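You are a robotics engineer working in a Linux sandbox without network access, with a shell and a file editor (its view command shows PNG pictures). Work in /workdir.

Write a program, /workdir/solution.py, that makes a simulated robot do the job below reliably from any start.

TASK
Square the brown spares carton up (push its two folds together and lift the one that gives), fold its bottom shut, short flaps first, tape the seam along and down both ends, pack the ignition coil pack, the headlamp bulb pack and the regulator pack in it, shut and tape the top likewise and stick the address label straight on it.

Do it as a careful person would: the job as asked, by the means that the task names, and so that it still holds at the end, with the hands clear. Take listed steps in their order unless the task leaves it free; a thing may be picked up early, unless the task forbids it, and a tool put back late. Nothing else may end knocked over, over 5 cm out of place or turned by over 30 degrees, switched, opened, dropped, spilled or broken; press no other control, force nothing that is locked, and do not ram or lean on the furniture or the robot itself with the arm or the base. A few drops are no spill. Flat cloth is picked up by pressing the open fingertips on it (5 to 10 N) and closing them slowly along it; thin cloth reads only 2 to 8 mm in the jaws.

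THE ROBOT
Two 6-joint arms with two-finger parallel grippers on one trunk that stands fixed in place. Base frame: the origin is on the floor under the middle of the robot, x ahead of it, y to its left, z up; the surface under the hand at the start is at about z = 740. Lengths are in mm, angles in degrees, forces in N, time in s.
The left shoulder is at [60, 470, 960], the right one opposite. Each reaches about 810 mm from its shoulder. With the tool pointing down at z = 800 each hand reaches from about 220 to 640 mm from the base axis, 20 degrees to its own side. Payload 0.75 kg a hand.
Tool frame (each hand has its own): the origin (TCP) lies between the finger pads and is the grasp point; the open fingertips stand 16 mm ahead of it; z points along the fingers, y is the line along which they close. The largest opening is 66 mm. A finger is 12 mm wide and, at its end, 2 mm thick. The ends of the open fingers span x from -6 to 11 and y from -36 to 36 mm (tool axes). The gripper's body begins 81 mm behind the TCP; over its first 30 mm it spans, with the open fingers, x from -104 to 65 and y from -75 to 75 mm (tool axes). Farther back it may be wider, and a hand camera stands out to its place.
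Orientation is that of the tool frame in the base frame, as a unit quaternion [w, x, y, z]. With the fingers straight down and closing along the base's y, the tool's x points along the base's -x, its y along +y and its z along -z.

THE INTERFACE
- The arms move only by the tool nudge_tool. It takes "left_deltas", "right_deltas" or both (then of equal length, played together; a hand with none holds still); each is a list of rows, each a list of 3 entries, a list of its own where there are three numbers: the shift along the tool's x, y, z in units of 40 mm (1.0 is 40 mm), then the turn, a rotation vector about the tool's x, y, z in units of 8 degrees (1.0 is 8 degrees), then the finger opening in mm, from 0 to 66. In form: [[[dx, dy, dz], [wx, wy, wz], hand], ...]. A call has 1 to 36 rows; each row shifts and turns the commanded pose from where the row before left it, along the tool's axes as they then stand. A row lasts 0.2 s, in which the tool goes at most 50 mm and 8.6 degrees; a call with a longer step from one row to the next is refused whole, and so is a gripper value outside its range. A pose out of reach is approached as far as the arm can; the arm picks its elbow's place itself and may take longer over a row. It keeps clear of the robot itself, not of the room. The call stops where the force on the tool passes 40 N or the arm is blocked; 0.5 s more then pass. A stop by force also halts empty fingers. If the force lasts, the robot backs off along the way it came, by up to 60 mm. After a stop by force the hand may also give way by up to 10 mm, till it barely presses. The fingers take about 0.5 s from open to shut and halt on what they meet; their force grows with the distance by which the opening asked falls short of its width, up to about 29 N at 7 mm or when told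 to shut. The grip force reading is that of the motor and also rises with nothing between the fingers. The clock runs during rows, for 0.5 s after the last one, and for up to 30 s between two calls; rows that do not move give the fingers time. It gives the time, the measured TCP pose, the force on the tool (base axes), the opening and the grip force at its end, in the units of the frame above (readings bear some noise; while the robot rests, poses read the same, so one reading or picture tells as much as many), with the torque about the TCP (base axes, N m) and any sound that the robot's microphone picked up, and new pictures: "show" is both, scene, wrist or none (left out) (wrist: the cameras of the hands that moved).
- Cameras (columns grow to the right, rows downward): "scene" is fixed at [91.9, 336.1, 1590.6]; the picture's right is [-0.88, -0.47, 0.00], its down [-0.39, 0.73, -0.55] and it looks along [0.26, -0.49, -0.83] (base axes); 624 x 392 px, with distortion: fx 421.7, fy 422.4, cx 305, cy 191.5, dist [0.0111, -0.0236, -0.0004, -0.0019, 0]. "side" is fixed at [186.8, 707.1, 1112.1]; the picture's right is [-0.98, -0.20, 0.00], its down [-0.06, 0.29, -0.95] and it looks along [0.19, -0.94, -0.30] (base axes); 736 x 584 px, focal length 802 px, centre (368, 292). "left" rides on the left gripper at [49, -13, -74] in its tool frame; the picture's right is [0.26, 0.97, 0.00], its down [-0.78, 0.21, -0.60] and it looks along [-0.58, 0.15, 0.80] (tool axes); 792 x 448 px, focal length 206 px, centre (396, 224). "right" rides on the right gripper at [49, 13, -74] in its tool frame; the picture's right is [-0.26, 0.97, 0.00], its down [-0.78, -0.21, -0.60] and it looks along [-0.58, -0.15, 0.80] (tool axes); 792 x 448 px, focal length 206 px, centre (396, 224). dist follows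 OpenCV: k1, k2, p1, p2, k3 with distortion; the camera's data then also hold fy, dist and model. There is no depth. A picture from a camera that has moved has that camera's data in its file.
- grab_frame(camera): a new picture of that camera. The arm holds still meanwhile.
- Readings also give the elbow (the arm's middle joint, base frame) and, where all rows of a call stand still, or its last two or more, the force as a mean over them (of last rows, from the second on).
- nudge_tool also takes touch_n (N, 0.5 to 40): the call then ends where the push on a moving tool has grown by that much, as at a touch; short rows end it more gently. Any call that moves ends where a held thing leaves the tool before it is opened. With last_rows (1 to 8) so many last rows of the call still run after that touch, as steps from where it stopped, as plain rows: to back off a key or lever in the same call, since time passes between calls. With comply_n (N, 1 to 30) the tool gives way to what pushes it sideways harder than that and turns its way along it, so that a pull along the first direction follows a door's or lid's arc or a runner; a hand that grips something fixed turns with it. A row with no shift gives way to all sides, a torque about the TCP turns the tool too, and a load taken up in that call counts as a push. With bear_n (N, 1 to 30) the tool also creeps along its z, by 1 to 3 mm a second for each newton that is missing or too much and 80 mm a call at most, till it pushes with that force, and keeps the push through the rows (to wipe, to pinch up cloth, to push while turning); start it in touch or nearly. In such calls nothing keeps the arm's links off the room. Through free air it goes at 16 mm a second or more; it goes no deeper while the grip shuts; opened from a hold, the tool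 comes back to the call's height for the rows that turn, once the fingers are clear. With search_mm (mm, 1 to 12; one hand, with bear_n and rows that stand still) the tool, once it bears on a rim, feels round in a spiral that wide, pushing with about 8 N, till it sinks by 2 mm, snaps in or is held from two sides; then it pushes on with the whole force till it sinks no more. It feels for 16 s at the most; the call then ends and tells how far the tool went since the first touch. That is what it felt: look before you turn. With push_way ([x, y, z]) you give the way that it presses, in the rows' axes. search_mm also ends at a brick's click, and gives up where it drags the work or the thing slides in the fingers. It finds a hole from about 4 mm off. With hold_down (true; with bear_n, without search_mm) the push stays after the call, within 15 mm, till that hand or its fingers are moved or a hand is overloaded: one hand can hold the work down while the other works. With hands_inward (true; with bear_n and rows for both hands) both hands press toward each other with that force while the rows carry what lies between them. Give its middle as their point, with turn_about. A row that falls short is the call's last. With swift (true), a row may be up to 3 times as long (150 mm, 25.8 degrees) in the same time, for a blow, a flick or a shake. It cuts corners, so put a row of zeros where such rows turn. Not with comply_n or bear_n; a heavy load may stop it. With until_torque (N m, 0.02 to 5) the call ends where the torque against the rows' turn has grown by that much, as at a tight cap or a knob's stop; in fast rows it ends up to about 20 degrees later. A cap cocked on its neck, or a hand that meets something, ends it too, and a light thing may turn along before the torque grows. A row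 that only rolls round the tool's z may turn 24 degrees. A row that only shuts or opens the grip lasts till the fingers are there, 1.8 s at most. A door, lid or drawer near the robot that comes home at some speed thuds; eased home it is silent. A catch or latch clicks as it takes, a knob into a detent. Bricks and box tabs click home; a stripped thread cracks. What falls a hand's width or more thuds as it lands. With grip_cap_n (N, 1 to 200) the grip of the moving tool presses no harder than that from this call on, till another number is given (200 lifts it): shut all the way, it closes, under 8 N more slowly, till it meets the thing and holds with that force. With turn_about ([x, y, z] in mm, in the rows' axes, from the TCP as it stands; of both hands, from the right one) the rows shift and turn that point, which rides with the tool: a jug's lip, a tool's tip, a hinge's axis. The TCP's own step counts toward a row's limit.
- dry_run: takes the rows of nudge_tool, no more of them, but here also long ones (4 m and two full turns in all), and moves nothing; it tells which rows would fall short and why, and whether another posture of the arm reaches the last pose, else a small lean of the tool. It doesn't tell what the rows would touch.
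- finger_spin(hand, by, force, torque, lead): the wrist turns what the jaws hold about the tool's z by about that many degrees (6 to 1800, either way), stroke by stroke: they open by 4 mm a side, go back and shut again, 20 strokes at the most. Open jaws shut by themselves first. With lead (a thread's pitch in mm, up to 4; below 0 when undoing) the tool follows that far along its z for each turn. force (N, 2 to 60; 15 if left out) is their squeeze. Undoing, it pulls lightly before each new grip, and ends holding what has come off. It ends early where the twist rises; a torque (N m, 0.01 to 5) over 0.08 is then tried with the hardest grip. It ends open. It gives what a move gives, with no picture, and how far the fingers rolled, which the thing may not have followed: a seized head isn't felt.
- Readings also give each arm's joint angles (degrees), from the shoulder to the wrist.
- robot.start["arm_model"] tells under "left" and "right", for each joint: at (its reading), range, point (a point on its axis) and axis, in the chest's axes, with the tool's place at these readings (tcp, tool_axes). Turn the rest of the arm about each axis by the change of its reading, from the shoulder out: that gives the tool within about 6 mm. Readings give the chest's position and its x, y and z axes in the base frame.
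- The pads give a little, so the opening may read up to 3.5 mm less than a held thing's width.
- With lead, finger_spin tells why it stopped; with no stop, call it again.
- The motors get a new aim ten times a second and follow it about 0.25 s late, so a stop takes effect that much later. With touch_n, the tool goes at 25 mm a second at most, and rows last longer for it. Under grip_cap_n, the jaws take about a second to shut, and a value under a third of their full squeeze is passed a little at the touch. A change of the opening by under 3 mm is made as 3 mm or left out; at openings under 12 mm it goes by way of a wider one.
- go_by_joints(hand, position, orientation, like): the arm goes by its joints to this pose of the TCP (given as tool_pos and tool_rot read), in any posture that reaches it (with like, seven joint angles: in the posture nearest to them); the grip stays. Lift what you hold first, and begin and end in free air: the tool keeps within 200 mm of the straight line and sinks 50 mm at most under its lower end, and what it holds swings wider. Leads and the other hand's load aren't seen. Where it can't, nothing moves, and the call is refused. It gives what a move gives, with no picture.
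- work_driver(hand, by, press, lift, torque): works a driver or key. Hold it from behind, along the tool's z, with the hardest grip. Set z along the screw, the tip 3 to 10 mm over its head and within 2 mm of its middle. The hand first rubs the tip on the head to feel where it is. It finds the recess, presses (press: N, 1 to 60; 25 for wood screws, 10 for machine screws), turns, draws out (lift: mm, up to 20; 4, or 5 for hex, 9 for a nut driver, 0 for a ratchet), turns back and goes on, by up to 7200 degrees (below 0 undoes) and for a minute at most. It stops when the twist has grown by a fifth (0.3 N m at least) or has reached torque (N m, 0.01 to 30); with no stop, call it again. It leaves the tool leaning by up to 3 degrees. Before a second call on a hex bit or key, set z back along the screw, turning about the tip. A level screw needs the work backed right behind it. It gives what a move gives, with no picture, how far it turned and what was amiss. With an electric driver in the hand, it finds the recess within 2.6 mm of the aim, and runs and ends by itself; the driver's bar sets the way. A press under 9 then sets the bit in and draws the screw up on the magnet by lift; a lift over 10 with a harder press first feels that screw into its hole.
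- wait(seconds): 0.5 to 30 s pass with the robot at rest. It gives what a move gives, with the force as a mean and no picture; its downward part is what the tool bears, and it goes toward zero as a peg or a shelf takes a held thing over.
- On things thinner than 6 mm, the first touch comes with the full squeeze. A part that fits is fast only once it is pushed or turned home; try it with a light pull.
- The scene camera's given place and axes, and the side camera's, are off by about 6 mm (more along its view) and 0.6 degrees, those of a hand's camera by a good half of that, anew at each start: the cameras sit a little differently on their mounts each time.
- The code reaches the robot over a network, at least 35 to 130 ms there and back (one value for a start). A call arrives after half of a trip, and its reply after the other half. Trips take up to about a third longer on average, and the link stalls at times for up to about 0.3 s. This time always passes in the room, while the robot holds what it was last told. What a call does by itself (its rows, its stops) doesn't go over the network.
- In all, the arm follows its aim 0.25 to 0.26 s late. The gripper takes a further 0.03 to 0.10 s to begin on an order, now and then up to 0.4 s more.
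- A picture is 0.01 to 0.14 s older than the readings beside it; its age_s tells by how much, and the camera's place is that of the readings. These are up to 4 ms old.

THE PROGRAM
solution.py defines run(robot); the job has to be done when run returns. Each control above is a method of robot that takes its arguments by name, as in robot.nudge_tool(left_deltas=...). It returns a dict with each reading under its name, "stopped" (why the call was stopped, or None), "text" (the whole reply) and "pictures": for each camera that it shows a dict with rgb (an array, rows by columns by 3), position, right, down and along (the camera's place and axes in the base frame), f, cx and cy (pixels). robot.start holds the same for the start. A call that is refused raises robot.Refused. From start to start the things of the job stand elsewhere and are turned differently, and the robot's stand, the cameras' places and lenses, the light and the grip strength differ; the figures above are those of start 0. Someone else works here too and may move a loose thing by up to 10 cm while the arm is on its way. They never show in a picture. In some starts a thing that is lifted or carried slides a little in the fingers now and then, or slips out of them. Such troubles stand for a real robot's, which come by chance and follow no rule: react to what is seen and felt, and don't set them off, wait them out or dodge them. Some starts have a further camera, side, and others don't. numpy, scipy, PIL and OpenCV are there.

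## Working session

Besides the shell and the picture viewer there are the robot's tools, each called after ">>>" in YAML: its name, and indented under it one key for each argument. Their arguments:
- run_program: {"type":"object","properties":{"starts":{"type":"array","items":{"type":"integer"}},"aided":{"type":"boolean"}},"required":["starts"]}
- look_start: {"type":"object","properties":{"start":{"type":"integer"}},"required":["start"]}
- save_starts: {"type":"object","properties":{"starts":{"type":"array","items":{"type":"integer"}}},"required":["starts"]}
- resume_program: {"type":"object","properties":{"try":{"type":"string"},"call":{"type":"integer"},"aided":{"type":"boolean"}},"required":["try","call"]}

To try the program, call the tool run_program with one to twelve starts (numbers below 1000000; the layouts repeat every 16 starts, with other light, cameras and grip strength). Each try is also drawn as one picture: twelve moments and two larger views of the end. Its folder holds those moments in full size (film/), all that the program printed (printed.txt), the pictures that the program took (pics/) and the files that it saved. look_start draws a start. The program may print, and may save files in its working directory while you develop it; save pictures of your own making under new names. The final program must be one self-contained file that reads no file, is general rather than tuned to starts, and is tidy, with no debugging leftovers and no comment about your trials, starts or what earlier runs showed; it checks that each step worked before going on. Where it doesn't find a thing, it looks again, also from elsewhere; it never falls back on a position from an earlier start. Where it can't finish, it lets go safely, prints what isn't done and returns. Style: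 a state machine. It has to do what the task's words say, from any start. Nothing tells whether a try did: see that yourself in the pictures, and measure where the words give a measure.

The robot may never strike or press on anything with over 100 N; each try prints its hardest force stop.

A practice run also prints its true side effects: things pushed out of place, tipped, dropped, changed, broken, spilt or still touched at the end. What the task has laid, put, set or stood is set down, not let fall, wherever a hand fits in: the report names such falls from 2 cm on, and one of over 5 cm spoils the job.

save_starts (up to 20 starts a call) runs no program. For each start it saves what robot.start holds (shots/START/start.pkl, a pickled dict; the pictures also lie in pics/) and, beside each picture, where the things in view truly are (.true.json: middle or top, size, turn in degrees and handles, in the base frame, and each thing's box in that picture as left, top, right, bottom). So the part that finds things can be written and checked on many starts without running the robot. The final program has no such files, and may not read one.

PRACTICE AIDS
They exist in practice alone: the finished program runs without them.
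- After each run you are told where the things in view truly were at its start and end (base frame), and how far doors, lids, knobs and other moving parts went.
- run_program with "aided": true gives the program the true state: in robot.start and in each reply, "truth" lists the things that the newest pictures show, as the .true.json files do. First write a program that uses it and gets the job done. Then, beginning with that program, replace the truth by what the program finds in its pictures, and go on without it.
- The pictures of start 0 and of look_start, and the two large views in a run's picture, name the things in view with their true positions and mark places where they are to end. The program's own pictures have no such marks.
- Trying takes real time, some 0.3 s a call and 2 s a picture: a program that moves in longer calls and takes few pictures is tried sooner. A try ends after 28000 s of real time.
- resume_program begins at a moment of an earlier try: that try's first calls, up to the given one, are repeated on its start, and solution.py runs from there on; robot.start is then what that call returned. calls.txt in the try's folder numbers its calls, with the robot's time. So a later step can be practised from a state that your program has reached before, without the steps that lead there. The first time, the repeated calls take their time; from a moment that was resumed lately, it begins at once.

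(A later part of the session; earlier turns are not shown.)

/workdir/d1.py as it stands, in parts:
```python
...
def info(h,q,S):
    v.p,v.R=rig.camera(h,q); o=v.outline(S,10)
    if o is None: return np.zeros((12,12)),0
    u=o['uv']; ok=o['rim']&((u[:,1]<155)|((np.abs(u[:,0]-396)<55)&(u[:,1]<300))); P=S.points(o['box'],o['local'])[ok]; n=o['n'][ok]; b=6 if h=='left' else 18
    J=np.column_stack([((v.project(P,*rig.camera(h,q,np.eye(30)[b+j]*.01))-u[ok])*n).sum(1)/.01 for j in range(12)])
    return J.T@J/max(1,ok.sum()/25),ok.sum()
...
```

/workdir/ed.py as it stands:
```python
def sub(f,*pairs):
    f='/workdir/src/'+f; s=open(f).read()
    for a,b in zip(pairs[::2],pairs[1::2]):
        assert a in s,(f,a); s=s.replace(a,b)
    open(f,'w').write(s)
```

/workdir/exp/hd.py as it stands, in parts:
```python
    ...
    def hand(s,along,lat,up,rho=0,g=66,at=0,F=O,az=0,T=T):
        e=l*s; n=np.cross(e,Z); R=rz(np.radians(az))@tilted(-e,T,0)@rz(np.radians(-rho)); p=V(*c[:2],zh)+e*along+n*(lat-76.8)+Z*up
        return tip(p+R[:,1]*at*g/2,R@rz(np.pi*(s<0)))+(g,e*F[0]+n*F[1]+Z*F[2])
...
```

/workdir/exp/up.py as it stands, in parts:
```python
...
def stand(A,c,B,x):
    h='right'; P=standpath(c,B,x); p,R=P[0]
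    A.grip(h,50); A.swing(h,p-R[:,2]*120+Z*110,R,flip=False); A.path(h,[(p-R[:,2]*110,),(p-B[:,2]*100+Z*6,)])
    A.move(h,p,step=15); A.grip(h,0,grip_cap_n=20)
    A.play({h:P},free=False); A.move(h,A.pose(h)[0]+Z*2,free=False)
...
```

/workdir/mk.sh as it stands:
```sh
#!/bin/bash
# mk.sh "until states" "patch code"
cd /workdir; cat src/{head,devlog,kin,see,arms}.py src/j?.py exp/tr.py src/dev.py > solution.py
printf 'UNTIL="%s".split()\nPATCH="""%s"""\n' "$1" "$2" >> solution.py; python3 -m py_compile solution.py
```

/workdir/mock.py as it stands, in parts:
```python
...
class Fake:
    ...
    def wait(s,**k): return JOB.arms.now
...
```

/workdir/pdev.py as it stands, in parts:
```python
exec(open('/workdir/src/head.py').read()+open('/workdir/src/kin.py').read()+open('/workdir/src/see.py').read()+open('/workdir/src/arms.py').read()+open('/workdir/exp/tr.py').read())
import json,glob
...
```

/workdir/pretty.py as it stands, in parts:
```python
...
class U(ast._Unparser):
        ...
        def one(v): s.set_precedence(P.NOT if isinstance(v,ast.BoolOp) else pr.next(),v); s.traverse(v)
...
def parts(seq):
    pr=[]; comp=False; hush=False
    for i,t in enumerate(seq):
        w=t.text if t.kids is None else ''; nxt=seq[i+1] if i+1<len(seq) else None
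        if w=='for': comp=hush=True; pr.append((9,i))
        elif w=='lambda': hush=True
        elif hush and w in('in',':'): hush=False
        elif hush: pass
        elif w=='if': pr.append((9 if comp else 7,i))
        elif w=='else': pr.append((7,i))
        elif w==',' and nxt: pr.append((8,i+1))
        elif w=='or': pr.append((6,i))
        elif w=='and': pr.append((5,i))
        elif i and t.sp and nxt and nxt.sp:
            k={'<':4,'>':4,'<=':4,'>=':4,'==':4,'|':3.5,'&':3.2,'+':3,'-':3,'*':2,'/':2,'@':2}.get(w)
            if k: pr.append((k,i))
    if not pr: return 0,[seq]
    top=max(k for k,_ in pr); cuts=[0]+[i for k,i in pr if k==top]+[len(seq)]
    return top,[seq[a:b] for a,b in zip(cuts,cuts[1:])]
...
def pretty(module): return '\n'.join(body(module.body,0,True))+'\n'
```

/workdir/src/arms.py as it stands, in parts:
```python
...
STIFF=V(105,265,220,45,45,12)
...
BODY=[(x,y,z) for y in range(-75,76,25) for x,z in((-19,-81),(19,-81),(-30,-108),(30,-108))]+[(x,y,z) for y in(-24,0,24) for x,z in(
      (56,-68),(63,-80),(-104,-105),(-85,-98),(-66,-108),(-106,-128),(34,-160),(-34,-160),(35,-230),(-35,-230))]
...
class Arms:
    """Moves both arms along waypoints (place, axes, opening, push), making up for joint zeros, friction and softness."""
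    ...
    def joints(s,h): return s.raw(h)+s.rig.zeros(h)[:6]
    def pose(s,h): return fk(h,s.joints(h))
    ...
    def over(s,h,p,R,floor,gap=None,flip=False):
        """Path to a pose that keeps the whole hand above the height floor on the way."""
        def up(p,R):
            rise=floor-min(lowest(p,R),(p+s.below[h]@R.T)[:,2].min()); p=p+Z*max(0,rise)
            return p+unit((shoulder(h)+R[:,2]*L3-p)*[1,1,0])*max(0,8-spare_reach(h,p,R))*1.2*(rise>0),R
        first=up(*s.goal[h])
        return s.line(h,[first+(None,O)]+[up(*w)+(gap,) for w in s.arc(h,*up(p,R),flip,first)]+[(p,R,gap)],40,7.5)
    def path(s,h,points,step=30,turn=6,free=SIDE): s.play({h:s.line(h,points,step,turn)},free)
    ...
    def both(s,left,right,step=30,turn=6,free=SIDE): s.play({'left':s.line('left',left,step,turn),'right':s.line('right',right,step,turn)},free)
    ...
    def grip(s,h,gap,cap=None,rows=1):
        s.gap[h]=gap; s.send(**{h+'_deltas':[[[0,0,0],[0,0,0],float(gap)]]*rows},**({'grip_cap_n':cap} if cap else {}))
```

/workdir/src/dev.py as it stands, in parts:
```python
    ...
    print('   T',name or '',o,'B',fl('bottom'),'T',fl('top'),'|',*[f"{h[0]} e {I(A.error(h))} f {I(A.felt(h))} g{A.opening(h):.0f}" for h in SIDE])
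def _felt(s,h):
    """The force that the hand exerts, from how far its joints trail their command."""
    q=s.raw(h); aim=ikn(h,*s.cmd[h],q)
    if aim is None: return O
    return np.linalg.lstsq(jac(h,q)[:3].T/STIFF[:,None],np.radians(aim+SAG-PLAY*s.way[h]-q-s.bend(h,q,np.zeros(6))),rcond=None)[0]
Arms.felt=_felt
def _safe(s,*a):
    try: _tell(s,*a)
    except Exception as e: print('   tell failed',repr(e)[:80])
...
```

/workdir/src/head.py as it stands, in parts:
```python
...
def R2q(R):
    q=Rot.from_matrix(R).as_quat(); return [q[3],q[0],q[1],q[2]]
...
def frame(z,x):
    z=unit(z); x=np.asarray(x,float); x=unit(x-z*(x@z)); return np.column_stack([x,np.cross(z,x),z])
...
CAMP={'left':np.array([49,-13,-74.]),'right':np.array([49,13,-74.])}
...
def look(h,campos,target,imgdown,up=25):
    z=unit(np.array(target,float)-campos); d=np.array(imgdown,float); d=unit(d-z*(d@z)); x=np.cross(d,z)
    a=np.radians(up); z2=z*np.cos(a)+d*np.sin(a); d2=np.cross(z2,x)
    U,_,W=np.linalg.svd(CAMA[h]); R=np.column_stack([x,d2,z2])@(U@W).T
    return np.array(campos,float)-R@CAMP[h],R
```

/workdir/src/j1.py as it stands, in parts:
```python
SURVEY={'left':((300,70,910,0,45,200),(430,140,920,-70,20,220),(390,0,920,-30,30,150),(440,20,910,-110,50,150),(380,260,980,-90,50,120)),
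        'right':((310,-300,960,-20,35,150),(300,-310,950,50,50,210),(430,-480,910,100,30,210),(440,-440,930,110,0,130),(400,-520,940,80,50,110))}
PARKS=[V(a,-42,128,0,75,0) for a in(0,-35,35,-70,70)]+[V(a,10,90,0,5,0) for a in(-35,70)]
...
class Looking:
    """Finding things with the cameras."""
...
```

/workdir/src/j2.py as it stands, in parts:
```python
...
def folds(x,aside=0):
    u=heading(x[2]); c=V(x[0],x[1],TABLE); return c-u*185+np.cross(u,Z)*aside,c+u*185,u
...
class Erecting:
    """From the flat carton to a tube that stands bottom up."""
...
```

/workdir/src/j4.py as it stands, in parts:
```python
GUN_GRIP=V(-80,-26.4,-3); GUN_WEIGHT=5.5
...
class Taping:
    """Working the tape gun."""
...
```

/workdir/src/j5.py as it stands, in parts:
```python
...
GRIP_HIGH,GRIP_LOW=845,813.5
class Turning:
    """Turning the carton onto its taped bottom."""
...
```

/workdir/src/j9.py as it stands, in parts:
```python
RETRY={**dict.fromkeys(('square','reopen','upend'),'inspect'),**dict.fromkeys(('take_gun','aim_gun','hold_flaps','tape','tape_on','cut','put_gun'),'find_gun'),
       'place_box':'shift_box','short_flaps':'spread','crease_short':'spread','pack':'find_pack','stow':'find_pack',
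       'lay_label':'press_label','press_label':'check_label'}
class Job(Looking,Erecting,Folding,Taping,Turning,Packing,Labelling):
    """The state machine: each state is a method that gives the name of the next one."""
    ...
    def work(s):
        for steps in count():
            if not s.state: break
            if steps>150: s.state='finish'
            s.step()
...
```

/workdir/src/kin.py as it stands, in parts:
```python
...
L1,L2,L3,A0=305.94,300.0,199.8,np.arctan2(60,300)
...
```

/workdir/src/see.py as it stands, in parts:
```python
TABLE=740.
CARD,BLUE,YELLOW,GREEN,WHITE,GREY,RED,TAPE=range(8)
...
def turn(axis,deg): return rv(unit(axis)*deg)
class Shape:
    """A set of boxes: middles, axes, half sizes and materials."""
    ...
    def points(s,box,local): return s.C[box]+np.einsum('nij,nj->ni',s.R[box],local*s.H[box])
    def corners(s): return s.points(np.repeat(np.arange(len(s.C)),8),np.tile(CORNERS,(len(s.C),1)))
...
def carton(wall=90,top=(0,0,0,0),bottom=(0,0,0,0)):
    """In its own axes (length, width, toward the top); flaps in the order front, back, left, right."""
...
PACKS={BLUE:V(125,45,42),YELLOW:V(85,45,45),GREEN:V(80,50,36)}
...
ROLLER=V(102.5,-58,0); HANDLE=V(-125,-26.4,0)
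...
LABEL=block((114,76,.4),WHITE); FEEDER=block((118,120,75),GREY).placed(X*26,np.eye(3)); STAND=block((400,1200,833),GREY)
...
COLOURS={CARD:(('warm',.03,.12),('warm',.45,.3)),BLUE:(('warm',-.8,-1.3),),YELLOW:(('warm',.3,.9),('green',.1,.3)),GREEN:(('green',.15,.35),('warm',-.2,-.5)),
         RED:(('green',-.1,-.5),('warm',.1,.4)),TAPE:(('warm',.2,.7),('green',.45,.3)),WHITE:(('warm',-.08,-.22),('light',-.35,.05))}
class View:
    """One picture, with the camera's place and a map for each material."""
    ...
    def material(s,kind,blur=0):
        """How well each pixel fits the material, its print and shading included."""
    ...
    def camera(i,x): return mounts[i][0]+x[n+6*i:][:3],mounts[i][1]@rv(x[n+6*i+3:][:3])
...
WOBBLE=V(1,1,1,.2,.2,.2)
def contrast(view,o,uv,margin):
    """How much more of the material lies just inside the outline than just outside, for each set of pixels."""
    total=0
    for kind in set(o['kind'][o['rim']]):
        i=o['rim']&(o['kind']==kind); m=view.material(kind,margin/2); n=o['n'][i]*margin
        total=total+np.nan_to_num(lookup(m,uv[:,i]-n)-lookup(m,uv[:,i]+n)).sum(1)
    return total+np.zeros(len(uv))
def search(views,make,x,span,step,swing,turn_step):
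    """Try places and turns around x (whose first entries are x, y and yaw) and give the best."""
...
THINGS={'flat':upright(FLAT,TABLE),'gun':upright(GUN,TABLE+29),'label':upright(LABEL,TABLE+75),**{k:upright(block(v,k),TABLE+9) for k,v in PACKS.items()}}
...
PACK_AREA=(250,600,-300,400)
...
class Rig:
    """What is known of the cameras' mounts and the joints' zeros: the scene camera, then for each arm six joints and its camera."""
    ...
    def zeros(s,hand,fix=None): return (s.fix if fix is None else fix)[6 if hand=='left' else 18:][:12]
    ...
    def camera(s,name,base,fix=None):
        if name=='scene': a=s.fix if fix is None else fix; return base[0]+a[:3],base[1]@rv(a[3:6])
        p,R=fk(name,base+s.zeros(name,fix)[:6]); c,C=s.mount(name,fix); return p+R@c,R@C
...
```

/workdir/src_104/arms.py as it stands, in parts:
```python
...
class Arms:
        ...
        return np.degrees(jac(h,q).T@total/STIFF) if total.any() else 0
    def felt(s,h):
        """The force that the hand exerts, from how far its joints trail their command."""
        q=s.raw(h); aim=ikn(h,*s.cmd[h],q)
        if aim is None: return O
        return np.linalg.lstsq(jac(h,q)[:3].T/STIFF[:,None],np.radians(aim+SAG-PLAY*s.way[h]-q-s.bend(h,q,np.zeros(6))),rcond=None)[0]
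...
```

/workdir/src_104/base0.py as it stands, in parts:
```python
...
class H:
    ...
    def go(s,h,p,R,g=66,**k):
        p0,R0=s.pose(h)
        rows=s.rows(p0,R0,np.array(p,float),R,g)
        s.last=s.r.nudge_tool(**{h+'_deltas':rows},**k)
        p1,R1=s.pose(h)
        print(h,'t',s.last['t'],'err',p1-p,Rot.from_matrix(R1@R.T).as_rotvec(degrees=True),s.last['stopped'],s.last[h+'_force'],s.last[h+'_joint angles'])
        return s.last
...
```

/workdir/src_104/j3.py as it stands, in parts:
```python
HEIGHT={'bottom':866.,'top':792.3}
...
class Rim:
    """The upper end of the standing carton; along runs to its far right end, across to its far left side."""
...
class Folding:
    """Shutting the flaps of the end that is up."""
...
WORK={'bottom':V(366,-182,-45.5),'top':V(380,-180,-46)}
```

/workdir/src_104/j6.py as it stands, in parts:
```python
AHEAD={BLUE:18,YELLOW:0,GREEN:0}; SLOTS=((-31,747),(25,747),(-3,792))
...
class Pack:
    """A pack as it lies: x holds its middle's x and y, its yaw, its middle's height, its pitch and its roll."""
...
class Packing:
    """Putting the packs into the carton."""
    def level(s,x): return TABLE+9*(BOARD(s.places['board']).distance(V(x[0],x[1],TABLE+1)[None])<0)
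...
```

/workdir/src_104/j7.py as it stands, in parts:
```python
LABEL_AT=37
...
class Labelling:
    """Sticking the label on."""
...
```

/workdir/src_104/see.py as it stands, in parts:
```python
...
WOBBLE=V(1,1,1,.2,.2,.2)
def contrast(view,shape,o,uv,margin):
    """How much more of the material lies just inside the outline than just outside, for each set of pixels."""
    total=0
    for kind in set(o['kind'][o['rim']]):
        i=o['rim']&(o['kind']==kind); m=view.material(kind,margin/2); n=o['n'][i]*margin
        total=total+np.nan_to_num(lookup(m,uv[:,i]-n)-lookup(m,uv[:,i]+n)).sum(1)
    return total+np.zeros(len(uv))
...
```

```bash
cd /workdir && cat > info.txt <<'EOF'
q2R: The frame that a quaternion [w, x, y, z] stands for.|q=quaternion
unit: The vector at length 1.
V: A vector of floats.|a=entries
capped: The vector, shortened to at most that length.
frame: The frame with that z axis whose x axis is nearest to x.
rv: The turn that a rotation vector in degrees stands for.
logR: A turn's rotation vector, in degrees.
CAMP: Where the hand cameras sit, in the tool frame.
ry: The turn about y by an angle in radians.|a=angle c=cos s=sin
rz: The turn about z by an angle in radians.|a=angle c=cos s=sin
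heading: The level direction at that yaw.|deg=yaw
shoulder: Where an arm begins.
L1: The arm's links and the ranges of its six joints.
fk: The tool's pose at these joint angles; with full, also the elbow and the wrist.|s=sign S=root R1=waist E=elbow R3=forearm W=wrist
ik: The joint angles for a pose, or None if it is too far; flip takes the wrist's other posture.|s=sign S=root W=wrist az=azimuth r=radius d=distance c=cosine b=bend M=rest
margin: Least room to a joint limit, in degrees; below zero if there are no such angles.
ikn: The joint angles for a pose, in the posture that is nearest to the given one.|a=plain b=flipped
jac: How the tool moves (in m and radians) as each joint turns.|cols=columns d=step a=p1 B=R1
TABLE: Height of the table top.
CARD: The materials that the pictures tell apart; the three packs go by their colours.
turn: The turn about an axis by an angle in degrees.|deg=angle
Shape.__init__: |b=box
Shape.__add__: |o=other
Shape.placed: The shape, turned by R and moved to p.|c=middle r=axes h=half k=kind
Shape.points: Points on the boxes, given as shares of their half sizes.
Shape.corners: All the boxes' corners.
Shape.distance: Least distance from the points to any box, along the boxes' axes; below zero inside.
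Shape.cast: |o=origin d=way a=entry n=rows
carton: The carton in its own axes (length, width, toward the top), from the angle between its walls and the angles of its flaps, which go in the order front, back, left, right.|c=cos s=sin d=end_wall n=normal out=boxes a=angle
PACKS: Sizes of the packs.
block: A box that stands on the origin.
disc: An upright cylinder, made of n boxes.
ROLLER: The tape gun as it lies, with the origin in the middle of its roll.
LABEL: The label, the feeder that offers it, and the robot's own stand.
lookup: The image's values at these pixels; nan outside.|pad=padding
ramp: Rises from 0 at start to 1 at end.|x=value a=start b=end
COLOURS: Each material's colour, relative to the table's, as ramps on the picture's channels.
View.__init__: |pic=picture
View.table_levels: |m=channel
View.colour: |a=start b=end
View.material: |m=match
View.project: The pixels at which points appear, from the camera's own pose or from the one given.|P=points Q=local r=square k=radial
View.rays: The directions in which pixels look.|K=matrix d=ways
View.outline: |b=index P=points n=normal t=along h=met a=before
View.find: |o=edge t=along r=response m=image j=peak n=rows
solve: |w=weight r0=residual P=prior J=slopes d=step u=robust H=hessian k=scale
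measure: The shape's outline, with the picture's nearest edge for each of its points.|o=edge
offsets: How far, in pixels, the shape's outline lies from the edges that were measured.|o=edge
fit: |v=view o=edge w=weight m=model H=hessian r=residual y=trial
WOBBLE: How far a calibrated camera may be off in one picture: three shifts and three turns.
contrast: |o=edge m=match n=across i=chosen margin=width shape=shape
search: |g=grid y=trial o=edge P=points margin=width
upright: Maker of the shape, standing at height z, from its x, y and yaw.
THINGS: Makers of the things as they lie at the start.
patch: The middle of the place on the level z where a patch of that size best shows the material.|P=places m=match
PACK_AREA: Where packs are looked for: the ranges of x and y.
nearest_turn: The rotation that is nearest to a matrix.|M=matrix
Rig.zeros: An arm's twelve corrections: its joints' zeros, then its camera's shift and turn.
Rig.mount: A hand camera's pose in the tool frame.|a=own
Rig.camera: A camera's corrected pose; base is the scene camera's given pose or an arm's joint angles.|a=own c=place C=axes
Rig.view: A picture as a View from its corrected camera.|pic=picture v=view
Rig.fingertips: |v=view w=window k=ahead out=tips
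Rig.aim: |o=edge g=grid Q=local r=residual
Rig.calibrate: |v=view o=edge w=weight m=model r=residual h=side t=seen turn=stage H=_
STIFF: The joints' stiffness in N m a radian, and by how many degrees they trail their command through friction and weight.
BODY: Points on the gripper's body and on one finger, in the tool frame.
clearance: |w=waypoint
lowest: Height of the hand's lowest point.
tilted: Tool axes that point down, tilted toward a direction; at roll 180 the camera is underneath.|d=toward t=angle
tip: The tool's pose that puts the fingertips at p.
slack: |w=waypoint n=following
spare_reach: How much farther the arm could stretch at this pose.
Arms.reset: Take the hands' present poses as their goals, with no push.
Arms.reading: The tool's pose as it is read.
Arms.raw: The joint angles as they are read.|n=exact
Arms.joints: The joint angles, corrected for their zeros.
Arms.pose: The tool's true pose, as far as it is known.
Arms.error: How far the hand stands from its goal.
Arms.opening: The gap between the fingers.
Arms.laden: Whether the hand carries something.
Arms.bend: By how much the joints give under the load and the push.
Arms.commands: The poses to command so that the hand truly follows the path and pushes as asked.|w=waypoint n=following out=aims
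Arms.send: Make one call; raise if it was stopped or if a load has gone.
Arms.play: |v=path w=waypoint n=length d=shift r=spin g=gain
Arms.line: |w=waypoint f0=push0 f1=push1 r=spin out=path
Arms.arc: |w=path
Arms.over: |w=waypoint
Arms.path: Move one hand through waypoints.
Arms.approach: |w=waypoint
Arms.both: Move both hands through their waypoints together.
Arms.shift: Move one hand by a vector.|d=by
Arms.grip: Open or shut the fingers; cap limits their force from now on.
SURVEY: The survey's poses: x, y, z, heading, tilt and roll.
PARKS: Postures in which an arm may wait.
hidden_share: |k=shares
Looking.view: Take a picture.|pic=picture
Looking.locate: |c=camera f=result y=start
Looking.survey: |w=pose v=view c=camera n=name k=kind f=result a=agreed
left_at_fold: Waypoint at which the shut left fingertips are at p, facing along the carton and leaning toward the robot.|u=along
right_at_fold: Waypoint at which the inner edge of the open right hand's outer fingertip is at p, facing the left hand.|u=along
opening_path: |u=along a=angle t=radians out=paths
folds: The flat carton's left and right fold, and the direction from one to the other.|u=along c=middle
squaring_plan: |u=along
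upending_path: |u=along k=share T=rolled t=tilt
Erecting.obstacles: What the hands must keep off while they square the carton.|k=name
Erecting.find_flat: Look for the flat carton.
Erecting.squaring_place: |d=step
Erecting.square: |u=along L=left_at R=right_at
 arms.grip('left', 0) # Bring the fingertips down on the table beside the folds.
 left += Z * # Rise to the folds' height and close in on them.
 flat = span() # Push harder and harder, the right hand upward, until the folds come nearer to each other.
Erecting.reopen: |u=along
Erecting.open_out: |u=along c=middle a=opened t=radians
 arms.both([(None, None, None, ZERO)] # The left hand leaves; the right one alone bends the tube past square and lets it back.
Erecting.inspect: |f=result
Erecting.find_tube: Look for the opened carton, which lies on its front wall.
Erecting.upend: |c=middle
HEIGHT: Height of the standing carton's middle, by the end that is up.
footprint: Points round the standing carton's foot.
flap_point: |t=radians
Rim.at: A point, from the middle of the rim.
Rim.on_short: Waypoint of a hand at its short flap. While the tube is askew, one finger goes ahead outside its sharp corner and keeps it from folding up.|d=ahead T=skew
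Rim.fold_short: A hand's waypoints for folding its short flap.|a=angle i=inward u=up
Rim.on_long: Waypoint of a hand at its long flap.|d=ahead
Rim.fold_long: Waypoint of a hand that pushes its long flap to that angle.
Folding.place_box: |c=middle k=share T=turned
Folding.find_box: |v=variant a=value
Folding.hover_over_wall: Bring the right hand over a long wall of the carton, as it is seen from there.
Folding.pinch_wall: Go down astride that wall and pinch it.
Folding.shift_box: Take hold of the standing carton, so as to bring it to the place of work.
Folding.short_flaps: |a=angle
Folding.crease_short: |w=where
Folding.long_flaps: |a=angle
WORK: The place of work: x, y and yaw, by the end that is up.
GUN_GRIP: Where the fingertips hold the gun, in its own axes, and its weight.
gun_grasp: |d=skew w=pose
gun_lift: |u=along t=angle
gun_in_hand: |G=axes
gun_at: |G=axes l=angle a=down b=ahead
Taping.take_gun: Take the gun by its handle and lift it.
Taping.find_gun_in_hand: |G=axes f=result turn=tilt
Taping.hold_flaps: Press both long flaps shut with the left hand.|a=angle
Taping.tape: Start the strip on the far end wall, and roll it up over the edge and along the seam as far as the left hand.|G=gun w=where t=inward
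Taping.tape_on: Move the left hand off the seam, and roll the strip on to the near end and down its wall.|G=gun w=where
 arms.path(hand, [gun(-116 # Roll to the edge, then carry the roller round it.
Taping.cut: |G=gun w=where
Taping.check_tape: |w=pose c=camera a=along b=across
pad: |d=inward t=tilt
pivot: |d=inward
GRIP_HIGH: Height of the hands on the walls, before and after the carton is turned.
Turning.swing: |k=share
Turning.flip: |w=pose k=share
AHEAD: How far ahead of its middle each pack is held for stowing, and the packs' places in the carton (along it, and the level).
Pack.at: The same pack in another pose.
Pack.resting: The same pack, lying flat at x on that level.
Pack.reversed: The same pack, with its length counted the other way.
Pack.pose: The pack's middle and axes.
Pack.shape: The pack as a Shape.
Pack.stowing_hold: The hold with which the right hand can lower this pack into the carton.
Pack.grasp: |c=middle
Pack.in_hand: |G=axes
Pack.room: |w=waypoint
tumbled_pack: |c=middle f=result
Packing.level: Height of what a pack at x would lie on: the board or the table.
Packing.relay: |y=place z=level g=grasp
Packing.find_held: |d=change f=result
Packing.set_down: Lower the pack until it bears, and let it go.
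Packing.pass_on: Move a pack to where the right hand can take it for stowing.
Packing.in_carton: |a=along b=across
Packing.stow: |z=height
LABEL_AT: How far the label's middle goes beside the seam.
at_feeder: The left hand's pose at the label's free end, or that far back and up from it.
Labelling.take_label: |k=skew w=where
Labelling.lay_label: |t=radians a=raised
Labelling.press_label: Press the label down all over.|a=along w=touch
RETRY: The state that takes the job up again after a state has failed, where it is not that state itself.
Job.tick: Note that a part of the job is done.
Job.let_go: |d=far
Job.step: Run one state; trouble leads to recovery, or to the end if there has been too much of it.
Job.work: Run states until the job is over.
run: Do the job.
EOF
python3 - <<'EOF'
from ed import sub
# drop things the final program does not use
s=open('src/arms.py').read()
import re
m=re.search(r"    def felt\(s,h\):\n(        .*\n)+",s); felt=m.group(0); open('src/arms.py','w').write(s.replace(felt,''))
d=open('src/dev.py').read()
d=d.replace("def _safe(","".join(l[4:]+'\n' for l in felt.splitlines()).replace('def felt','def _felt')+"Arms.felt=_felt\ndef _safe(",1); open('src/dev.py','w').write(d)
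s=open('src/see.py').read()
m=re.search(r"    def onto\(s,uv,z\):\n(        .*\n)+",s); open('src/see.py','w').write(s.replace(m.group(0),''))
sub('see.py',"def contrast(view,shape,o,uv,margin)","def contrast(view,o,uv,margin)","contrast(view,shape,o,","contrast(view,o,")
EOF
sed -i 's/ shape=shape$//' info.txt; python3 tidy.py -v 2>&1 | tail -30
```

```text
Traceback (most recent call last):
  File "/workdir/tidy.py", line 60, in <module>
    assert not INFO and not NOTES,(list(INFO),list(NOTES))
           ^^^^^^^^^^^^^^^^^^^^^^
AssertionError: (['q2R', 'unit', 'V', 'capped', 'frame', 'rv', 'logR', 'CAMP'], [])
```

```bash
cd /workdir && python3 - <<'EOF'
import re
h=open('src/head.py').read(); i=h.index('def q2R'); rest=h[i:]; open('src/head.py','w').write(h[:i])
rest=re.sub(r"def R2q\(R\):\n.*\n","",rest); rest=re.sub(r"def look\(.*\n(    .*\n)+","",rest)
k=open('src/kin.py').read(); a,b=k.split('\n',1); open('src/kin.py','w').write(a+'\n'+rest+b)
EOF
grep -n "R2q\|blend(\|look(" mock.py pj.py | cut -c1-150; python3 tidy.py -v 2>&1 | tail -30
```

```text
mock.py:15:                q=ikn(h,*A.goal[h],A.joints(h))-JOB.rig.zeros(h)[:6]; p,R=fk(h,q); now.update({h+'_tool_pos':p,h+'_tool_rot':R2q(R),h+'_joi
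    c,l=lay(p,col,col,tr,True); cost+=c+bool(lines); single=len(l)==1; lines+=l
        ~~~^^^^^^^^^^^^^^^^^^^
  File "/workdir/pretty.py", line 84, in lay
    c,l=lay(g.kids,col+len(head),col+len(head),trail+len(tail),True); l=list(l); l[-1]+=tail
        ~~~^^^^^^^^^^^^^^^^^^^^^^^^^^^^^^^^^^^^^^^^^^^^^^^^^^^^^^^^^
  File "/workdir/pretty.py", line 75, in lay
    c,l=lay(p,col,col,tr,True); cost+=c+bool(lines); single=len(l)==1; lines+=l
        ~~~^^^^^^^^^^^^^^^^^^^
  File "/workdir/pretty.py", line 75, in lay
    c,l=lay(p,col,col,tr,True); cost+=c+bool(lines); single=len(l)==1; lines+=l
        ~~~^^^^^^^^^^^^^^^^^^^
  File "/workdir/pretty.py", line 75, in lay
    c,l=lay(p,col,col,tr,True); cost+=c+bool(lines); single=len(l)==1; lines+=l
        ~~~^^^^^^^^^^^^^^^^^^^
  [Previous line repeated 984 more times]
  File "/workdir/pretty.py", line 65, in lay
    text=flat(seq); over=col+len(text)+trail-W
  File "/workdir/pretty.py", line 27, in flat
    def flat(seq): return ''.join((' ' if t.sp and i else '')+t.flat() for i,t in enumerate(seq))
                          ~~~~~~~^^^^^^^^^^^^^^^^^^^^^^^^^^^^^^^^^^^^^^^^^^^^^^^^^^^^^^^^^^^^^^^^
  File "/workdir/pretty.py", line 27, in <genexpr>
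    def flat(seq): return ''.join((' ' if t.sp and i else '')+t.flat() for i,t in enumerate(seq))
                                                              ~~~~~~^^
  File "/workdir/pretty.py", line 26, in flat
    def flat(s): return s.text+(flat(s.kids)+s.close if s.kids is not None else '')
                                ~~~~^^^^^^^^
  File "/workdir/pretty.py", line 27, in flat
    def flat(seq): return ''.join((' ' if t.sp and i else '')+t.flat() for i,t in enumerate(seq))
                                 ^^^^^^^^^^^^^^^^^^^^^^^^^^^^^^^^^^^^^^^^^^^^^^^^^^^^^^^^^^^^^^^^
RecursionError: maximum recursion depth exceeded
```

```bash
cd /workdir && python3 - <<'EOF'
s=open('pretty.py').read()
s=s.replace("    if not pr: return 0,[seq]","    pr=[(k,i) for k,i in pr if i]\n    if not pr: return 0,[seq]")
open('pretty.py','w').write(s)
s=open('mock.py').read(); s=s.replace("R2q(R)","list(np.roll(Rot.from_matrix(R).as_quat(),1))"); open('mock.py','w').write(s)
EOF
python3 tidy.py -v 2>&1 | tail -30
```

```text
unused in hidden_share {'R'}
unused globals []
2554 lines, longest 118
```

```bash
cd /workdir && sed -i "s/^hidden_share: |k=shares/hidden_share: |k=shares R=_/" info.txt && python3 tidy.py && grep -n '^# ----' final.py | cut -c1-50 && sed -n '1,110p' final.py && awk '/^class Erecting/,/def reopen/' final.py
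```

```text
unused globals []
2554 lines, longest 118
23:# ---- Geometry and kinematics ----------------
167:# ---- Seeing --------------------------------
729:# ---- Moving the arms -----------------------
1003:# ---- Looking round ------------------------
1137:# ---- Erecting the carton ------------------
1444:# ---- Folding ------------------------------
1711:# ---- Taping -------------------------------
1969:# ---- Turning the carton over --------------
2071:# ---- Packing ------------------------------
2352:# ---- Labelling ----------------------------
2451:# ---- The state machine --------------------
"""Square a flat carton up, shut and tape its bottom, pack it, shut and tape its top and label it.

The job is a state machine (class Job): every state looks at the thing it works on, acts, checks the result and names
the next state. A failed check raises Trouble, after which the hands get clear and the job is taken up again.

Things are found by fitting box models to the edges in the pictures. A first survey also calibrates the cameras and
the joints' zeros on them. The arms are soft, so forces are applied by commanding past the contact.

Units are mm, degrees and N, in the base frame. Short names: p is a place, R a frame (its axes as columns), q an arm's
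joint angles, and x a model's parameters, beginning with x, y and yaw. A waypoint is (p, R, opening, push).
"""
import copy
from collections import Counter
from contextlib import suppress
from itertools import count

import cv2
import numpy as np
from scipy.optimize import differential_evolution
from scipy.spatial.transform import Rotation


# ---- Geometry and kinematics -------------------------------------------------------------------------------------

X, Y, Z = np.eye(3)
ZERO = np.zeros(3)


def quaternion_axes(quaternion):
    """The frame that a quaternion [w, x, y, z] stands for."""
    return Rotation.from_quat([quaternion[1], quaternion[2], quaternion[3], quaternion[0]]).as_matrix()


def unit(v):
    """The vector at length 1."""
    v = np.asarray(v, float)
    return v / np.linalg.norm(v)


def vec(*entries):
    """A vector of floats."""
    return np.array(entries, float)


norm = np.linalg.norm


def capped(v, most):
    """The vector, shortened to at most that length."""
    return v * min(1, most / (norm(v) + 1e-09))


def frame(z, x):
    """The frame with that z axis whose x axis is nearest to x."""
    z = unit(z)
    x = np.asarray(x, float)
    x = unit(x - z * (x @ z))
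    return np.column_stack([x, np.cross(z, x), z])


def rotation(v):
    """The turn that a rotation vector in degrees stands for."""
    return Rotation.from_rotvec(np.radians(v)).as_matrix()


def rotation_vector(R):
    """A turn's rotation vector, in degrees."""
    return Rotation.from_matrix(R).as_rotvec(degrees=True)


# Where the hand cameras sit, in the tool frame.
CAMERA_PLACE = {'left': np.array([49, -13, -74.0]), 'right': np.array([49, 13, -74.0])}
CAMERA_AXES = {'left': np.array([[0.26, 0.97, 0], [-0.78, 0.21, -0.6], [-0.58, 0.15, 0.8]]).T,
               'right': np.array([[-0.26, 0.97, 0], [-0.78, -0.21, -0.6], [-0.58, -0.15, 0.8]]).T}
SIDE = {'left': 1, 'right': -1}


def about_y(angle):
    """The turn about y by an angle in radians."""
    cos, sin = np.cos(angle), np.sin(angle)
    return np.array([[cos, 0, sin], [0, 1, 0], [-sin, 0, cos]])


def about_z(angle):
    """The turn about z by an angle in radians."""
    cos, sin = np.cos(angle), np.sin(angle)
    return np.array([[cos, -sin, 0], [sin, cos, 0], [0, 0, 1]])


def heading(yaw):
    """The level direction at that yaw."""
    return about_z(np.radians(yaw)) @ X


def shoulder(hand):
    """Where an arm begins."""
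    return vec(60, 470 * SIDE[hand], 960)


# The arm's links and the ranges of its six joints.
UPPER_ARM, FOREARM, HAND_LENGTH, ELBOW_OFFSET = 305.94, 300.0, 199.8, np.arctan2(60, 300)
JOINT_LOW = np.array([-175, -104, 2, -175, -105, -175.0])
JOINT_HIGH = np.array([175, 70, 178, 175, 126, 175.0])


def forward(hand, q, full=False):
    """The tool's pose at these joint angles; with full, also the elbow and the wrist."""
    sign = -SIDE[hand]
    q = np.radians(q)
    root = shoulder(hand)
class Erecting:
    """From the flat carton to a tube that stands bottom up."""

    def obstacles(self):
        """What the hands must keep off while they square the carton."""
        return sum((THINGS[name](self.places[name]) for name in (*PACKS, 'gun')),
                   STAND + upright(FEEDER, TABLE)(self.places['label']))

    def find_flat(self, cameras=('scene', *SIDE)):
        """Look for the flat carton."""
        x = self.places['flat']
        self.places['flat'] = x = self.locate(
            'carton', THINGS['flat'], [x], (8, 8, 5), cameras, vec(*x[:2], TABLE), 880)
        return x

    def squaring_place(self, x):
        """The nearest place and turn of the flat carton at which both hands have room to square it, and that
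        room."""
        things = self.obstacles()
        best = x, -99
        goals = [vec(a, x[1] + b, x[2] + c)
                 for a in range(355, 440, 10) for b in range(-110, 111, 10) for c in (0, 6, -6, 12, -12, 18, -18)
                 if c <= 0 or x[2] + c < -73]
        for goal in sorted(goals, key=lambda goal: norm((goal - x) * (1, 1, 6))):
            room = squaring_plan(goal, things)[0]
            if room > 7:
                room = np.mean([squaring_plan(goal + side * step, things)[0]
                                for step in (X * 6, Y * 6, Z * 2) for side in (1, -1)])
            if room > best[1]:
                best = goal, room
            if room > 9:
                break
        return best

    def draw_near(self):
        """Draw the flat carton to where it can be squared; it creeps under the fingertips, so look after each
        stroke."""
        arms = self.arms
        x = self.places['flat']
        things = self.obstacles()
        if x[0] < 445 and squaring_plan(x, things)[0] >= 7:
            return 'square'
        goal, room = self.squaring_place(x)

        def press(x, up, push=ZERO):
            return tip(vec(x[0], x[1], TABLE + 9 + up), tilted(heading(x[2] + 90), 0)) + (66, push)

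        arms.play({'left': arms.over('left', *vantage('left', vec(*x[:2], TABLE), 400), 880),
                   'right': arms.over('right', *press(x, 110)[:2], 850, 66)})
        seen = self.find_flat()
        if norm(seen[:2] - x[:2]) > 25:
            return 'draw_near'
        fingers = seen - (goal - seen) * (0.2, 0.2, 0)
        arms.path('right', [press(fingers, 15)])
        arms.path('right', [press(fingers, 0, -Z * 9)], 4, free=())
        for _ in range(4):
            way = goal - seen
            fingers = fingers + way * (1.05, 1.05, 1.3)
            self.places['flat'] = seen + way * 0.75
            arms.path('right', [press(fingers, 0, capped(way * (1, 1, 0), 3) - Z * 9)], 10, 2, free=())
            seen = self.find_flat(('scene', 'left'))
            if norm((goal - seen) * (1, 1, 3)) < 15 and squaring_plan(seen, things)[0] > room - 3:
                break
        arms.path('right', [press(fingers, 0, -Z * 4), press(fingers, 10), press(fingers, 110)], 10, 3, free=())
        return 'square'

    def square(self):
        """Push the two folds together and lift the right one until the carton gives."""
        arms = self.arms
        x = self.places['flat']
        things = self.obstacles()
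        _, slide, lean, aside = squaring_plan(x, things)
        left, right, along = folds(x, aside)

        def left_at(p, push=ZERO):
            return left_at_fold(p, along, lean, push)

        def right_at(p, push=ZERO):
            return right_at_fold(p, along, push)

        arms.play({'left': arms.over('left', *left_at(left - along * 20 + Z * 130)[:2], 850, 66),
                   'right': arms.over('right', *right_at(right + along * 15 + Z * 130)[:2], 850, 66)})
        seen = self.find_flat()
        room, slide, lean, aside = squaring_plan(seen, things)
        left, right, along = folds(seen, aside)
        if norm(seen[:2] - x[:2]) > 25 or room < 1:
            return 'draw_near'
        left -= along * 10
        right += along * 15

        # Bring the fingertips down on the table beside the folds.
        arms.grip('left', 0)
        arms.both([left_at(left + Z * 60)], [right_at(right + Z * 60)])
        arms.both([left_at(left + Z * 14)], [right_at(right + Z * 14)], 15)
        arms.both([left_at(left + Z * 2, -Z * 5)], [right_at(right + Z * 2, -Z * 5)], 3, free=())
        if max(arms.error(hand)[2] for hand in SIDE) > 5:
            raise Trouble('the fingertips do not get down beside the folds')

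        # Rise to the folds' height and close in on them.
        left += Z * (arms.error('left')[2] + 3) + along * 10
        right += Z * (arms.error('right')[2] + (9.5, 7.5, 11)[self.failures['square'] % 3]) - along * 15
        arms.approach(4, left=[left_at(left - along * 10), left_at(left - along * 7)],
                      right=[right_at(right + along * 15), right_at(right + along * 8)])
        arms.both([left_at(left + along * 2), left_at(left, along * 6 - Z * 1.5)],
                  [right_at(right - along * 2), right_at(right, -along * 6)], 3, free=())

        def span():
            return norm(arms.goal['right'][0] - right_at(ZERO)[0] + arms.error('right') - left - arms.error('left'))

        # Push harder and harder, the right hand upward, until the folds come nearer to each other.
        flat = span()
        raised = right - along * 14 + Z * 58
        if flat < 358:
            raise Trouble('the fingertips missed a fold')
        for force in (14, 17, 20, 23, 26):
            arms.both(
                [left_at(left, along * force - Z)], [right_at(raised, -unit(raised - left) * force)], 4, free=())
            if flat - span() > 5:
                break
        if not 5 < flat - span() < 30:
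            raise Trouble('the carton does not give')
        return self.open_out(left, right, along, slide, lean, force, 28)

    def reopen(self):
```

```bash
cd /workdir && ./mk.sh "" "" && python3 mock.py 104_start22 15 swing 2 2>&1 | tail -4 | cut -c1-150
```

```text
swing calls 5 t 13 {'left': 34, 'jump': 7, 'stand': 83, 'right': 35}
flip calls 11 t 38 {'left': 23, 'jump': 11, 'stand': 93, 'right': 9}
```

>>> run_program:
  starts: [32,33,34,35,36,37,38,39,40,41,42,43]

```text
start 32: the program ran to its end; ended at 844 s after 423 calls; force stops 0; side effects: none; picture: runs/112_start32/film.png
truly, at the start (base frame, mm): brown spares carton middle [387.0, -150.0, 742.0], turned -90.0 degrees; ignition coil pack middle [332.0, 198.0, 770.0], turned -90.0 degrees; brown spares carton inside top [342.0, -150.0, 818.0], turned -90.0 degrees; headlamp bulb pack middle [287.0, 90.0, 771.0], turned -90.0 degrees; regulator pack middle [377.0, 90.0, 767.0], turned -90.0 degrees; address label middle [506.0, 120.0, 815.0], turned -90.0 degrees; small goods board middle [332.0, 130.0, 744.0], turned -90.0 degrees; brown spares carton left bottom flap middle [302.0, -115.0, 748.0], turned to 0.0 degrees (shut 90.0, open 0.0); brown spares carton front bottom flap middle [298.0, -150.0, 742.0], turned to 0.0 degrees (shut 90.0, open 0.0); brown spares carton left wall middle [387.0, -115.0, 748.0], turned to 2.0 degrees (shut 90.0, open 0.0); brown spares carton left top flap middle [472.0, -115.0, 748.0], turned to 0.0 degrees (shut 90.0, open 0.0); label feeder middle [532.0, 120.0, 777.0], turned -90.0 degrees; brown spares carton back bottom flap middle [298.0, -300.0, 751.0], turned to 0.0 degrees (shut 90.0, open 0.0); brown spares carton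 front top flap middle [476.0, -150.0, 742.0], turned to 0.0 degrees (shut 90.0, open 0.0); brown spares carton back wall middle [387.0, -300.0, 751.0], turned to 178.0 degrees (shut 90.0, open 0.0); brown spares carton right bottom flap middle [302.0, -335.0, 744.0], turned to -0.0 degrees (shut 90.0, open 0.0)
truly, at the end (base frame, mm): brown spares carton middle [330.0, -243.0, 792.0], turned 132.0 degrees; ignition coil pack middle [375.0, -161.0, 767.0], turned -47.0 degrees; brown spares carton inside top [387.0, -192.0, 748.0], turned 132.0 degrees; headlamp bulb pack middle [416.0, -191.0, 768.0], turned -137.0 degrees; regulator pack middle [400.0, -176.0, 808.0], turned -135.0 degrees; address label middle [412.0, -164.0, 845.0], turned -138.0 degrees; brown spares carton front top flap middle [358.0, -218.0, 843.0], turned to 90.3 degrees (shut 90.0, open 0.0); red tape gun middle [423.0, -549.0, 769.0], turned 11.0 degrees; brown spares carton left top flap middle [433.0, -245.0, 836.0], turned to 94.8 degrees (shut 90.0, open 0.0); brown spares carton left wall middle [460.0, -272.0, 792.0], turned to 87.5 degrees (shut 90.0, open 0.0); green patch lead middle [555.0, 680.0, 742.0]; brown spares carton back top flap middle [411.0, -161.0, 843.0], turned to 90.4 degrees (shut 90.0, open 0.0); brown spares carton right top flap middle [336.0, -134.0, 837.0], turned to 93.9 degrees (shut 90.0, open 0.0); green banana plug middle [688.0, 706.0, 746.0], turned 90.0 degrees; brown spares carton front bottom flap middle [358.0, -218.0, 742.0], turned to 90.0 degrees (shut 90.0, open 0.0); brown spares carton left bottom flap middle [433.0, -245.0, 745.0], turned to 89.7 degrees (shut 90.0, open 0.0)
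truly, parts that move: brown spares carton left bottom flap turns from 90 (shut) to 0 (open) degrees: 0 at the start, 0 to 172 on the way, 89.7 at the end; brown spares carton front bottom flap turns from 90 (shut) to 0 (open) degrees: 0 at the start, 0 to 90.4 on the way, 90 at the end; brown spares carton left wall turns from 90 (shut) to 0 (open) degrees: 2 at the start, 2 to 135 on the way, 87.5 at the end; brown spares carton left top flap turns from 90 (shut) to 0 (open) degrees: 0 at the start, 0 to 172 on the way, 94.8 at the end; brown spares carton back bottom flap turns from 90 (shut) to 0 (open) degrees: 0 at the start, -8 to 90.4 on the way, 90 at the end; brown spares carton front top flap turns from 90 (shut) to 0 (open) degrees: 0 at the start, -1.5 to 90.5 on the way, 90.3 at the end; brown spares carton back wall turns from 90 (shut) to 0 (open) degrees: 178 at the start, 45 to 178 on the way, 92.5 at the end; brown spares carton right bottom flap turns from 90 (shut) to 0 (open) degrees: -0 at the start, -0 to 172 on the way, 89.7 at the end

start 33: the program ran to its end; ended at 1039 s after 520 calls; force stops 0; side effects: none; picture: runs/112_start33/film.png
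truly, at the start (base frame, mm): brown spares carton middle [440.0, -146.0, 742.0], turned -103.0 degrees; ignition coil pack middle [372.0, 278.0, 770.0], turned -84.0 degrees; brown spares carton inside top [397.0, -136.0, 818.0], turned -103.0 degrees; headlamp bulb pack middle [339.0, 166.0, 771.0], turned -84.0 degrees; regulator pack middle [429.0, 176.0, 767.0], turned -84.0 degrees; address label middle [545.0, 183.0, 815.0], turned -94.0 degrees; brown spares carton left bottom flap middle [365.0, -93.0, 748.0], turned to 0.0 degrees (shut 90.0, open 0.0); brown spares carton left wall middle [448.0, -112.0, 748.0], turned to 2.0 degrees (shut 90.0, open 0.0); brown spares carton front bottom flap middle [354.0, -127.0, 742.0], turned to 0.0 degrees (shut 90.0, open 0.0); brown spares carton left top flap middle [531.0, -131.0, 748.0], turned to 0.0 degrees (shut 90.0, open 0.0); brown spares carton front top flap middle [527.0, -166.0, 742.0], turned to 0.0 degrees (shut 90.0, open 0.0); brown spares carton back bottom flap middle [321.0, -273.0, 751.0], turned to 0.0 degrees (shut 90.0, open 0.0); brown spares carton back wall middle [407.0, -293.0, 751.0], turned to 178.0 degrees (shut 90.0, open 0.0); small goods board middle [379.0, 211.0, 744.0], turned -84.0 degrees; brown spares carton right bottom flap middle [317.0, -308.0, 744.0], turned to -0.0 degrees (shut 90.0, open 0.0); brown spares carton back top flap middle [494.0, -312.0, 751.0], turned to 0.0 degrees (shut 90.0, open 0.0)
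truly, at the end (base frame, mm): brown spares carton middle [315.0, -236.0, 792.0], turned 135.0 degrees; ignition coil pack middle [354.0, -158.0, 772.0], turned 133.0 degrees; brown spares carton inside top [369.0, -182.0, 748.0], turned 135.0 degrees; headlamp bulb pack middle [405.0, -182.0, 776.0], turned 45.0 degrees; regulator pack middle [429.0, 176.0, 767.0], turned -84.0 degrees; address label middle [545.0, 183.0, 815.0], turned -94.0 degrees; brown spares carton front top flap middle [315.0, -236.0, 881.0], turned to -0.3 degrees (shut 90.0, open 0.0); brown spares carton left top flap middle [447.0, -259.0, 877.0], turned to -1.3 degrees (shut 90.0, open 0.0); brown spares carton left wall middle [446.0, -258.0, 792.0], turned to 87.4 degrees (shut 90.0, open 0.0); red tape gun middle [508.0, -497.0, 769.0], turned 20.0 degrees; brown spares carton right top flap middle [288.0, -100.0, 877.0], turned to 0.0 degrees (shut 90.0, open 0.0); brown spares carton front bottom flap middle [342.0, -209.0, 742.0], turned to 90.5 degrees (shut 90.0, open 0.0); brown spares carton left bottom flap middle [418.0, -233.0, 749.0], turned to 95.1 degrees (shut 90.0, open 0.0); brown spares carton back top flap middle [419.0, -123.0, 881.0], turned to 1.0 degrees (shut 90.0, open 0.0); small goods board middle [379.0, 211.0, 744.0], turned -84.0 degrees
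truly, parts that move: brown spares carton left bottom flap turns from 90 (shut) to 0 (open) degrees: 0 at the start, 0 to 172 on the way, 95.1 at the end; brown spares carton left wall turns from 90 (shut) to 0 (open) degrees: 2 at the start, 2 to 135 on the way, 87.4 at the end; brown spares carton front bottom flap turns from 90 (shut) to 0 (open) degrees: 0 at the start, -0.1 to 90.7 on the way, 90.5 at the end; brown spares carton left top flap turns from 90 (shut) to 0 (open) degrees: 0 at the start, -4.7 to 0 on the way, -1.3 at the end; brown spares carton front top flap turns from 90 (shut) to 0 (open) degrees: 0 at the start, -1.9 to 2.5 on the way, -0.3 at the end; brown spares carton back bottom flap turns from 90 (shut) to 0 (open) degrees: 0 at the start, -8.5 to 90.7 on the way, 90.5 at the end; brown spares carton back wall turns from 90 (shut) to 0 (open) degrees: 178 at the start, 45 to 178 on the way, 92.6 at the end; brown spares carton right bottom flap turns from 90 (shut) to 0 (open) degrees: -0 at the start, -0 to 172 on the way, 95.4 at the end

start 34: the program ran to its end; ended at 867 s after 442 calls; force stops 0; side effects: none; picture: runs/112_start34/film.png
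truly, at the start (base frame, mm): brown spares carton middle [412.0, -101.0, 742.0], turned -97.0 degrees; ignition coil pack middle [395.0, 219.0, 770.0], turned -92.0 degrees; brown spares carton inside top [367.0, -96.0, 818.0], turned -97.0 degrees; headlamp bulb pack middle [345.0, 113.0, 771.0], turned -92.0 degrees; regulator pack middle [435.0, 109.0, 767.0], turned -92.0 degrees; address label middle [591.0, 197.0, 815.0], turned -118.0 degrees; small goods board middle [392.0, 151.0, 744.0], turned -92.0 degrees; brown spares carton back wall middle [393.0, -250.0, 751.0], turned to 178.0 degrees (shut 90.0, open 0.0); brown spares carton back bottom flap middle [305.0, -239.0, 751.0], turned to 0.0 degrees (shut 90.0, open 0.0); brown spares carton right bottom flap middle [305.0, -274.0, 744.0], turned to -0.0 degrees (shut 90.0, open 0.0); brown spares carton back top flap middle [482.0, -261.0, 751.0], turned to 0.0 degrees (shut 90.0, open 0.0); brown spares carton front bottom flap middle [324.0, -90.0, 742.0], turned to 0.0 degrees (shut 90.0, open 0.0); brown spares carton left wall middle [416.0, -66.0, 748.0], turned to 2.0 degrees (shut 90.0, open 0.0); brown spares carton left bottom flap middle [332.0, -56.0, 748.0], turned to 0.0 degrees (shut 90.0, open 0.0); brown spares carton front top flap middle [500.0, -112.0, 742.0], turned to 0.0 degrees (shut 90.0, open 0.0); label feeder middle [614.0, 185.0, 777.0], turned -118.0 degrees
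truly, at the end (base frame, mm): brown spares carton middle [325.0, -237.0, 792.0], turned 135.0 degrees; ignition coil pack middle [363.0, -162.0, 767.0], turned 136.0 degrees; brown spares carton inside top [379.0, -183.0, 748.0], turned 135.0 degrees; headlamp bulb pack middle [412.0, -183.0, 769.0], turned -134.0 degrees; regulator pack middle [389.0, -161.0, 808.0], turned 47.0 degrees; address label middle [404.0, -157.0, 845.0], turned -136.0 degrees; brown spares carton front top flap middle [352.0, -210.0, 843.0], turned to 90.3 degrees (shut 90.0, open 0.0); brown spares carton left top flap middle [428.0, -234.0, 836.0], turned to 94.6 degrees (shut 90.0, open 0.0); red tape gun middle [490.0, -525.0, 769.0], turned 16.0 degrees; brown spares carton left wall middle [456.0, -260.0, 792.0], turned to 87.4 degrees (shut 90.0, open 0.0); brown spares carton back top flap middle [402.0, -151.0, 843.0], turned to 90.4 degrees (shut 90.0, open 0.0); brown spares carton right top flap middle [326.0, -127.0, 836.0], turned to 94.4 degrees (shut 90.0, open 0.0); brown spares carton front bottom flap middle [352.0, -210.0, 742.0], turned to 90.0 degrees (shut 90.0, open 0.0); brown spares carton left bottom flap middle [428.0, -234.0, 745.0], turned to 89.7 degrees (shut 90.0, open 0.0)
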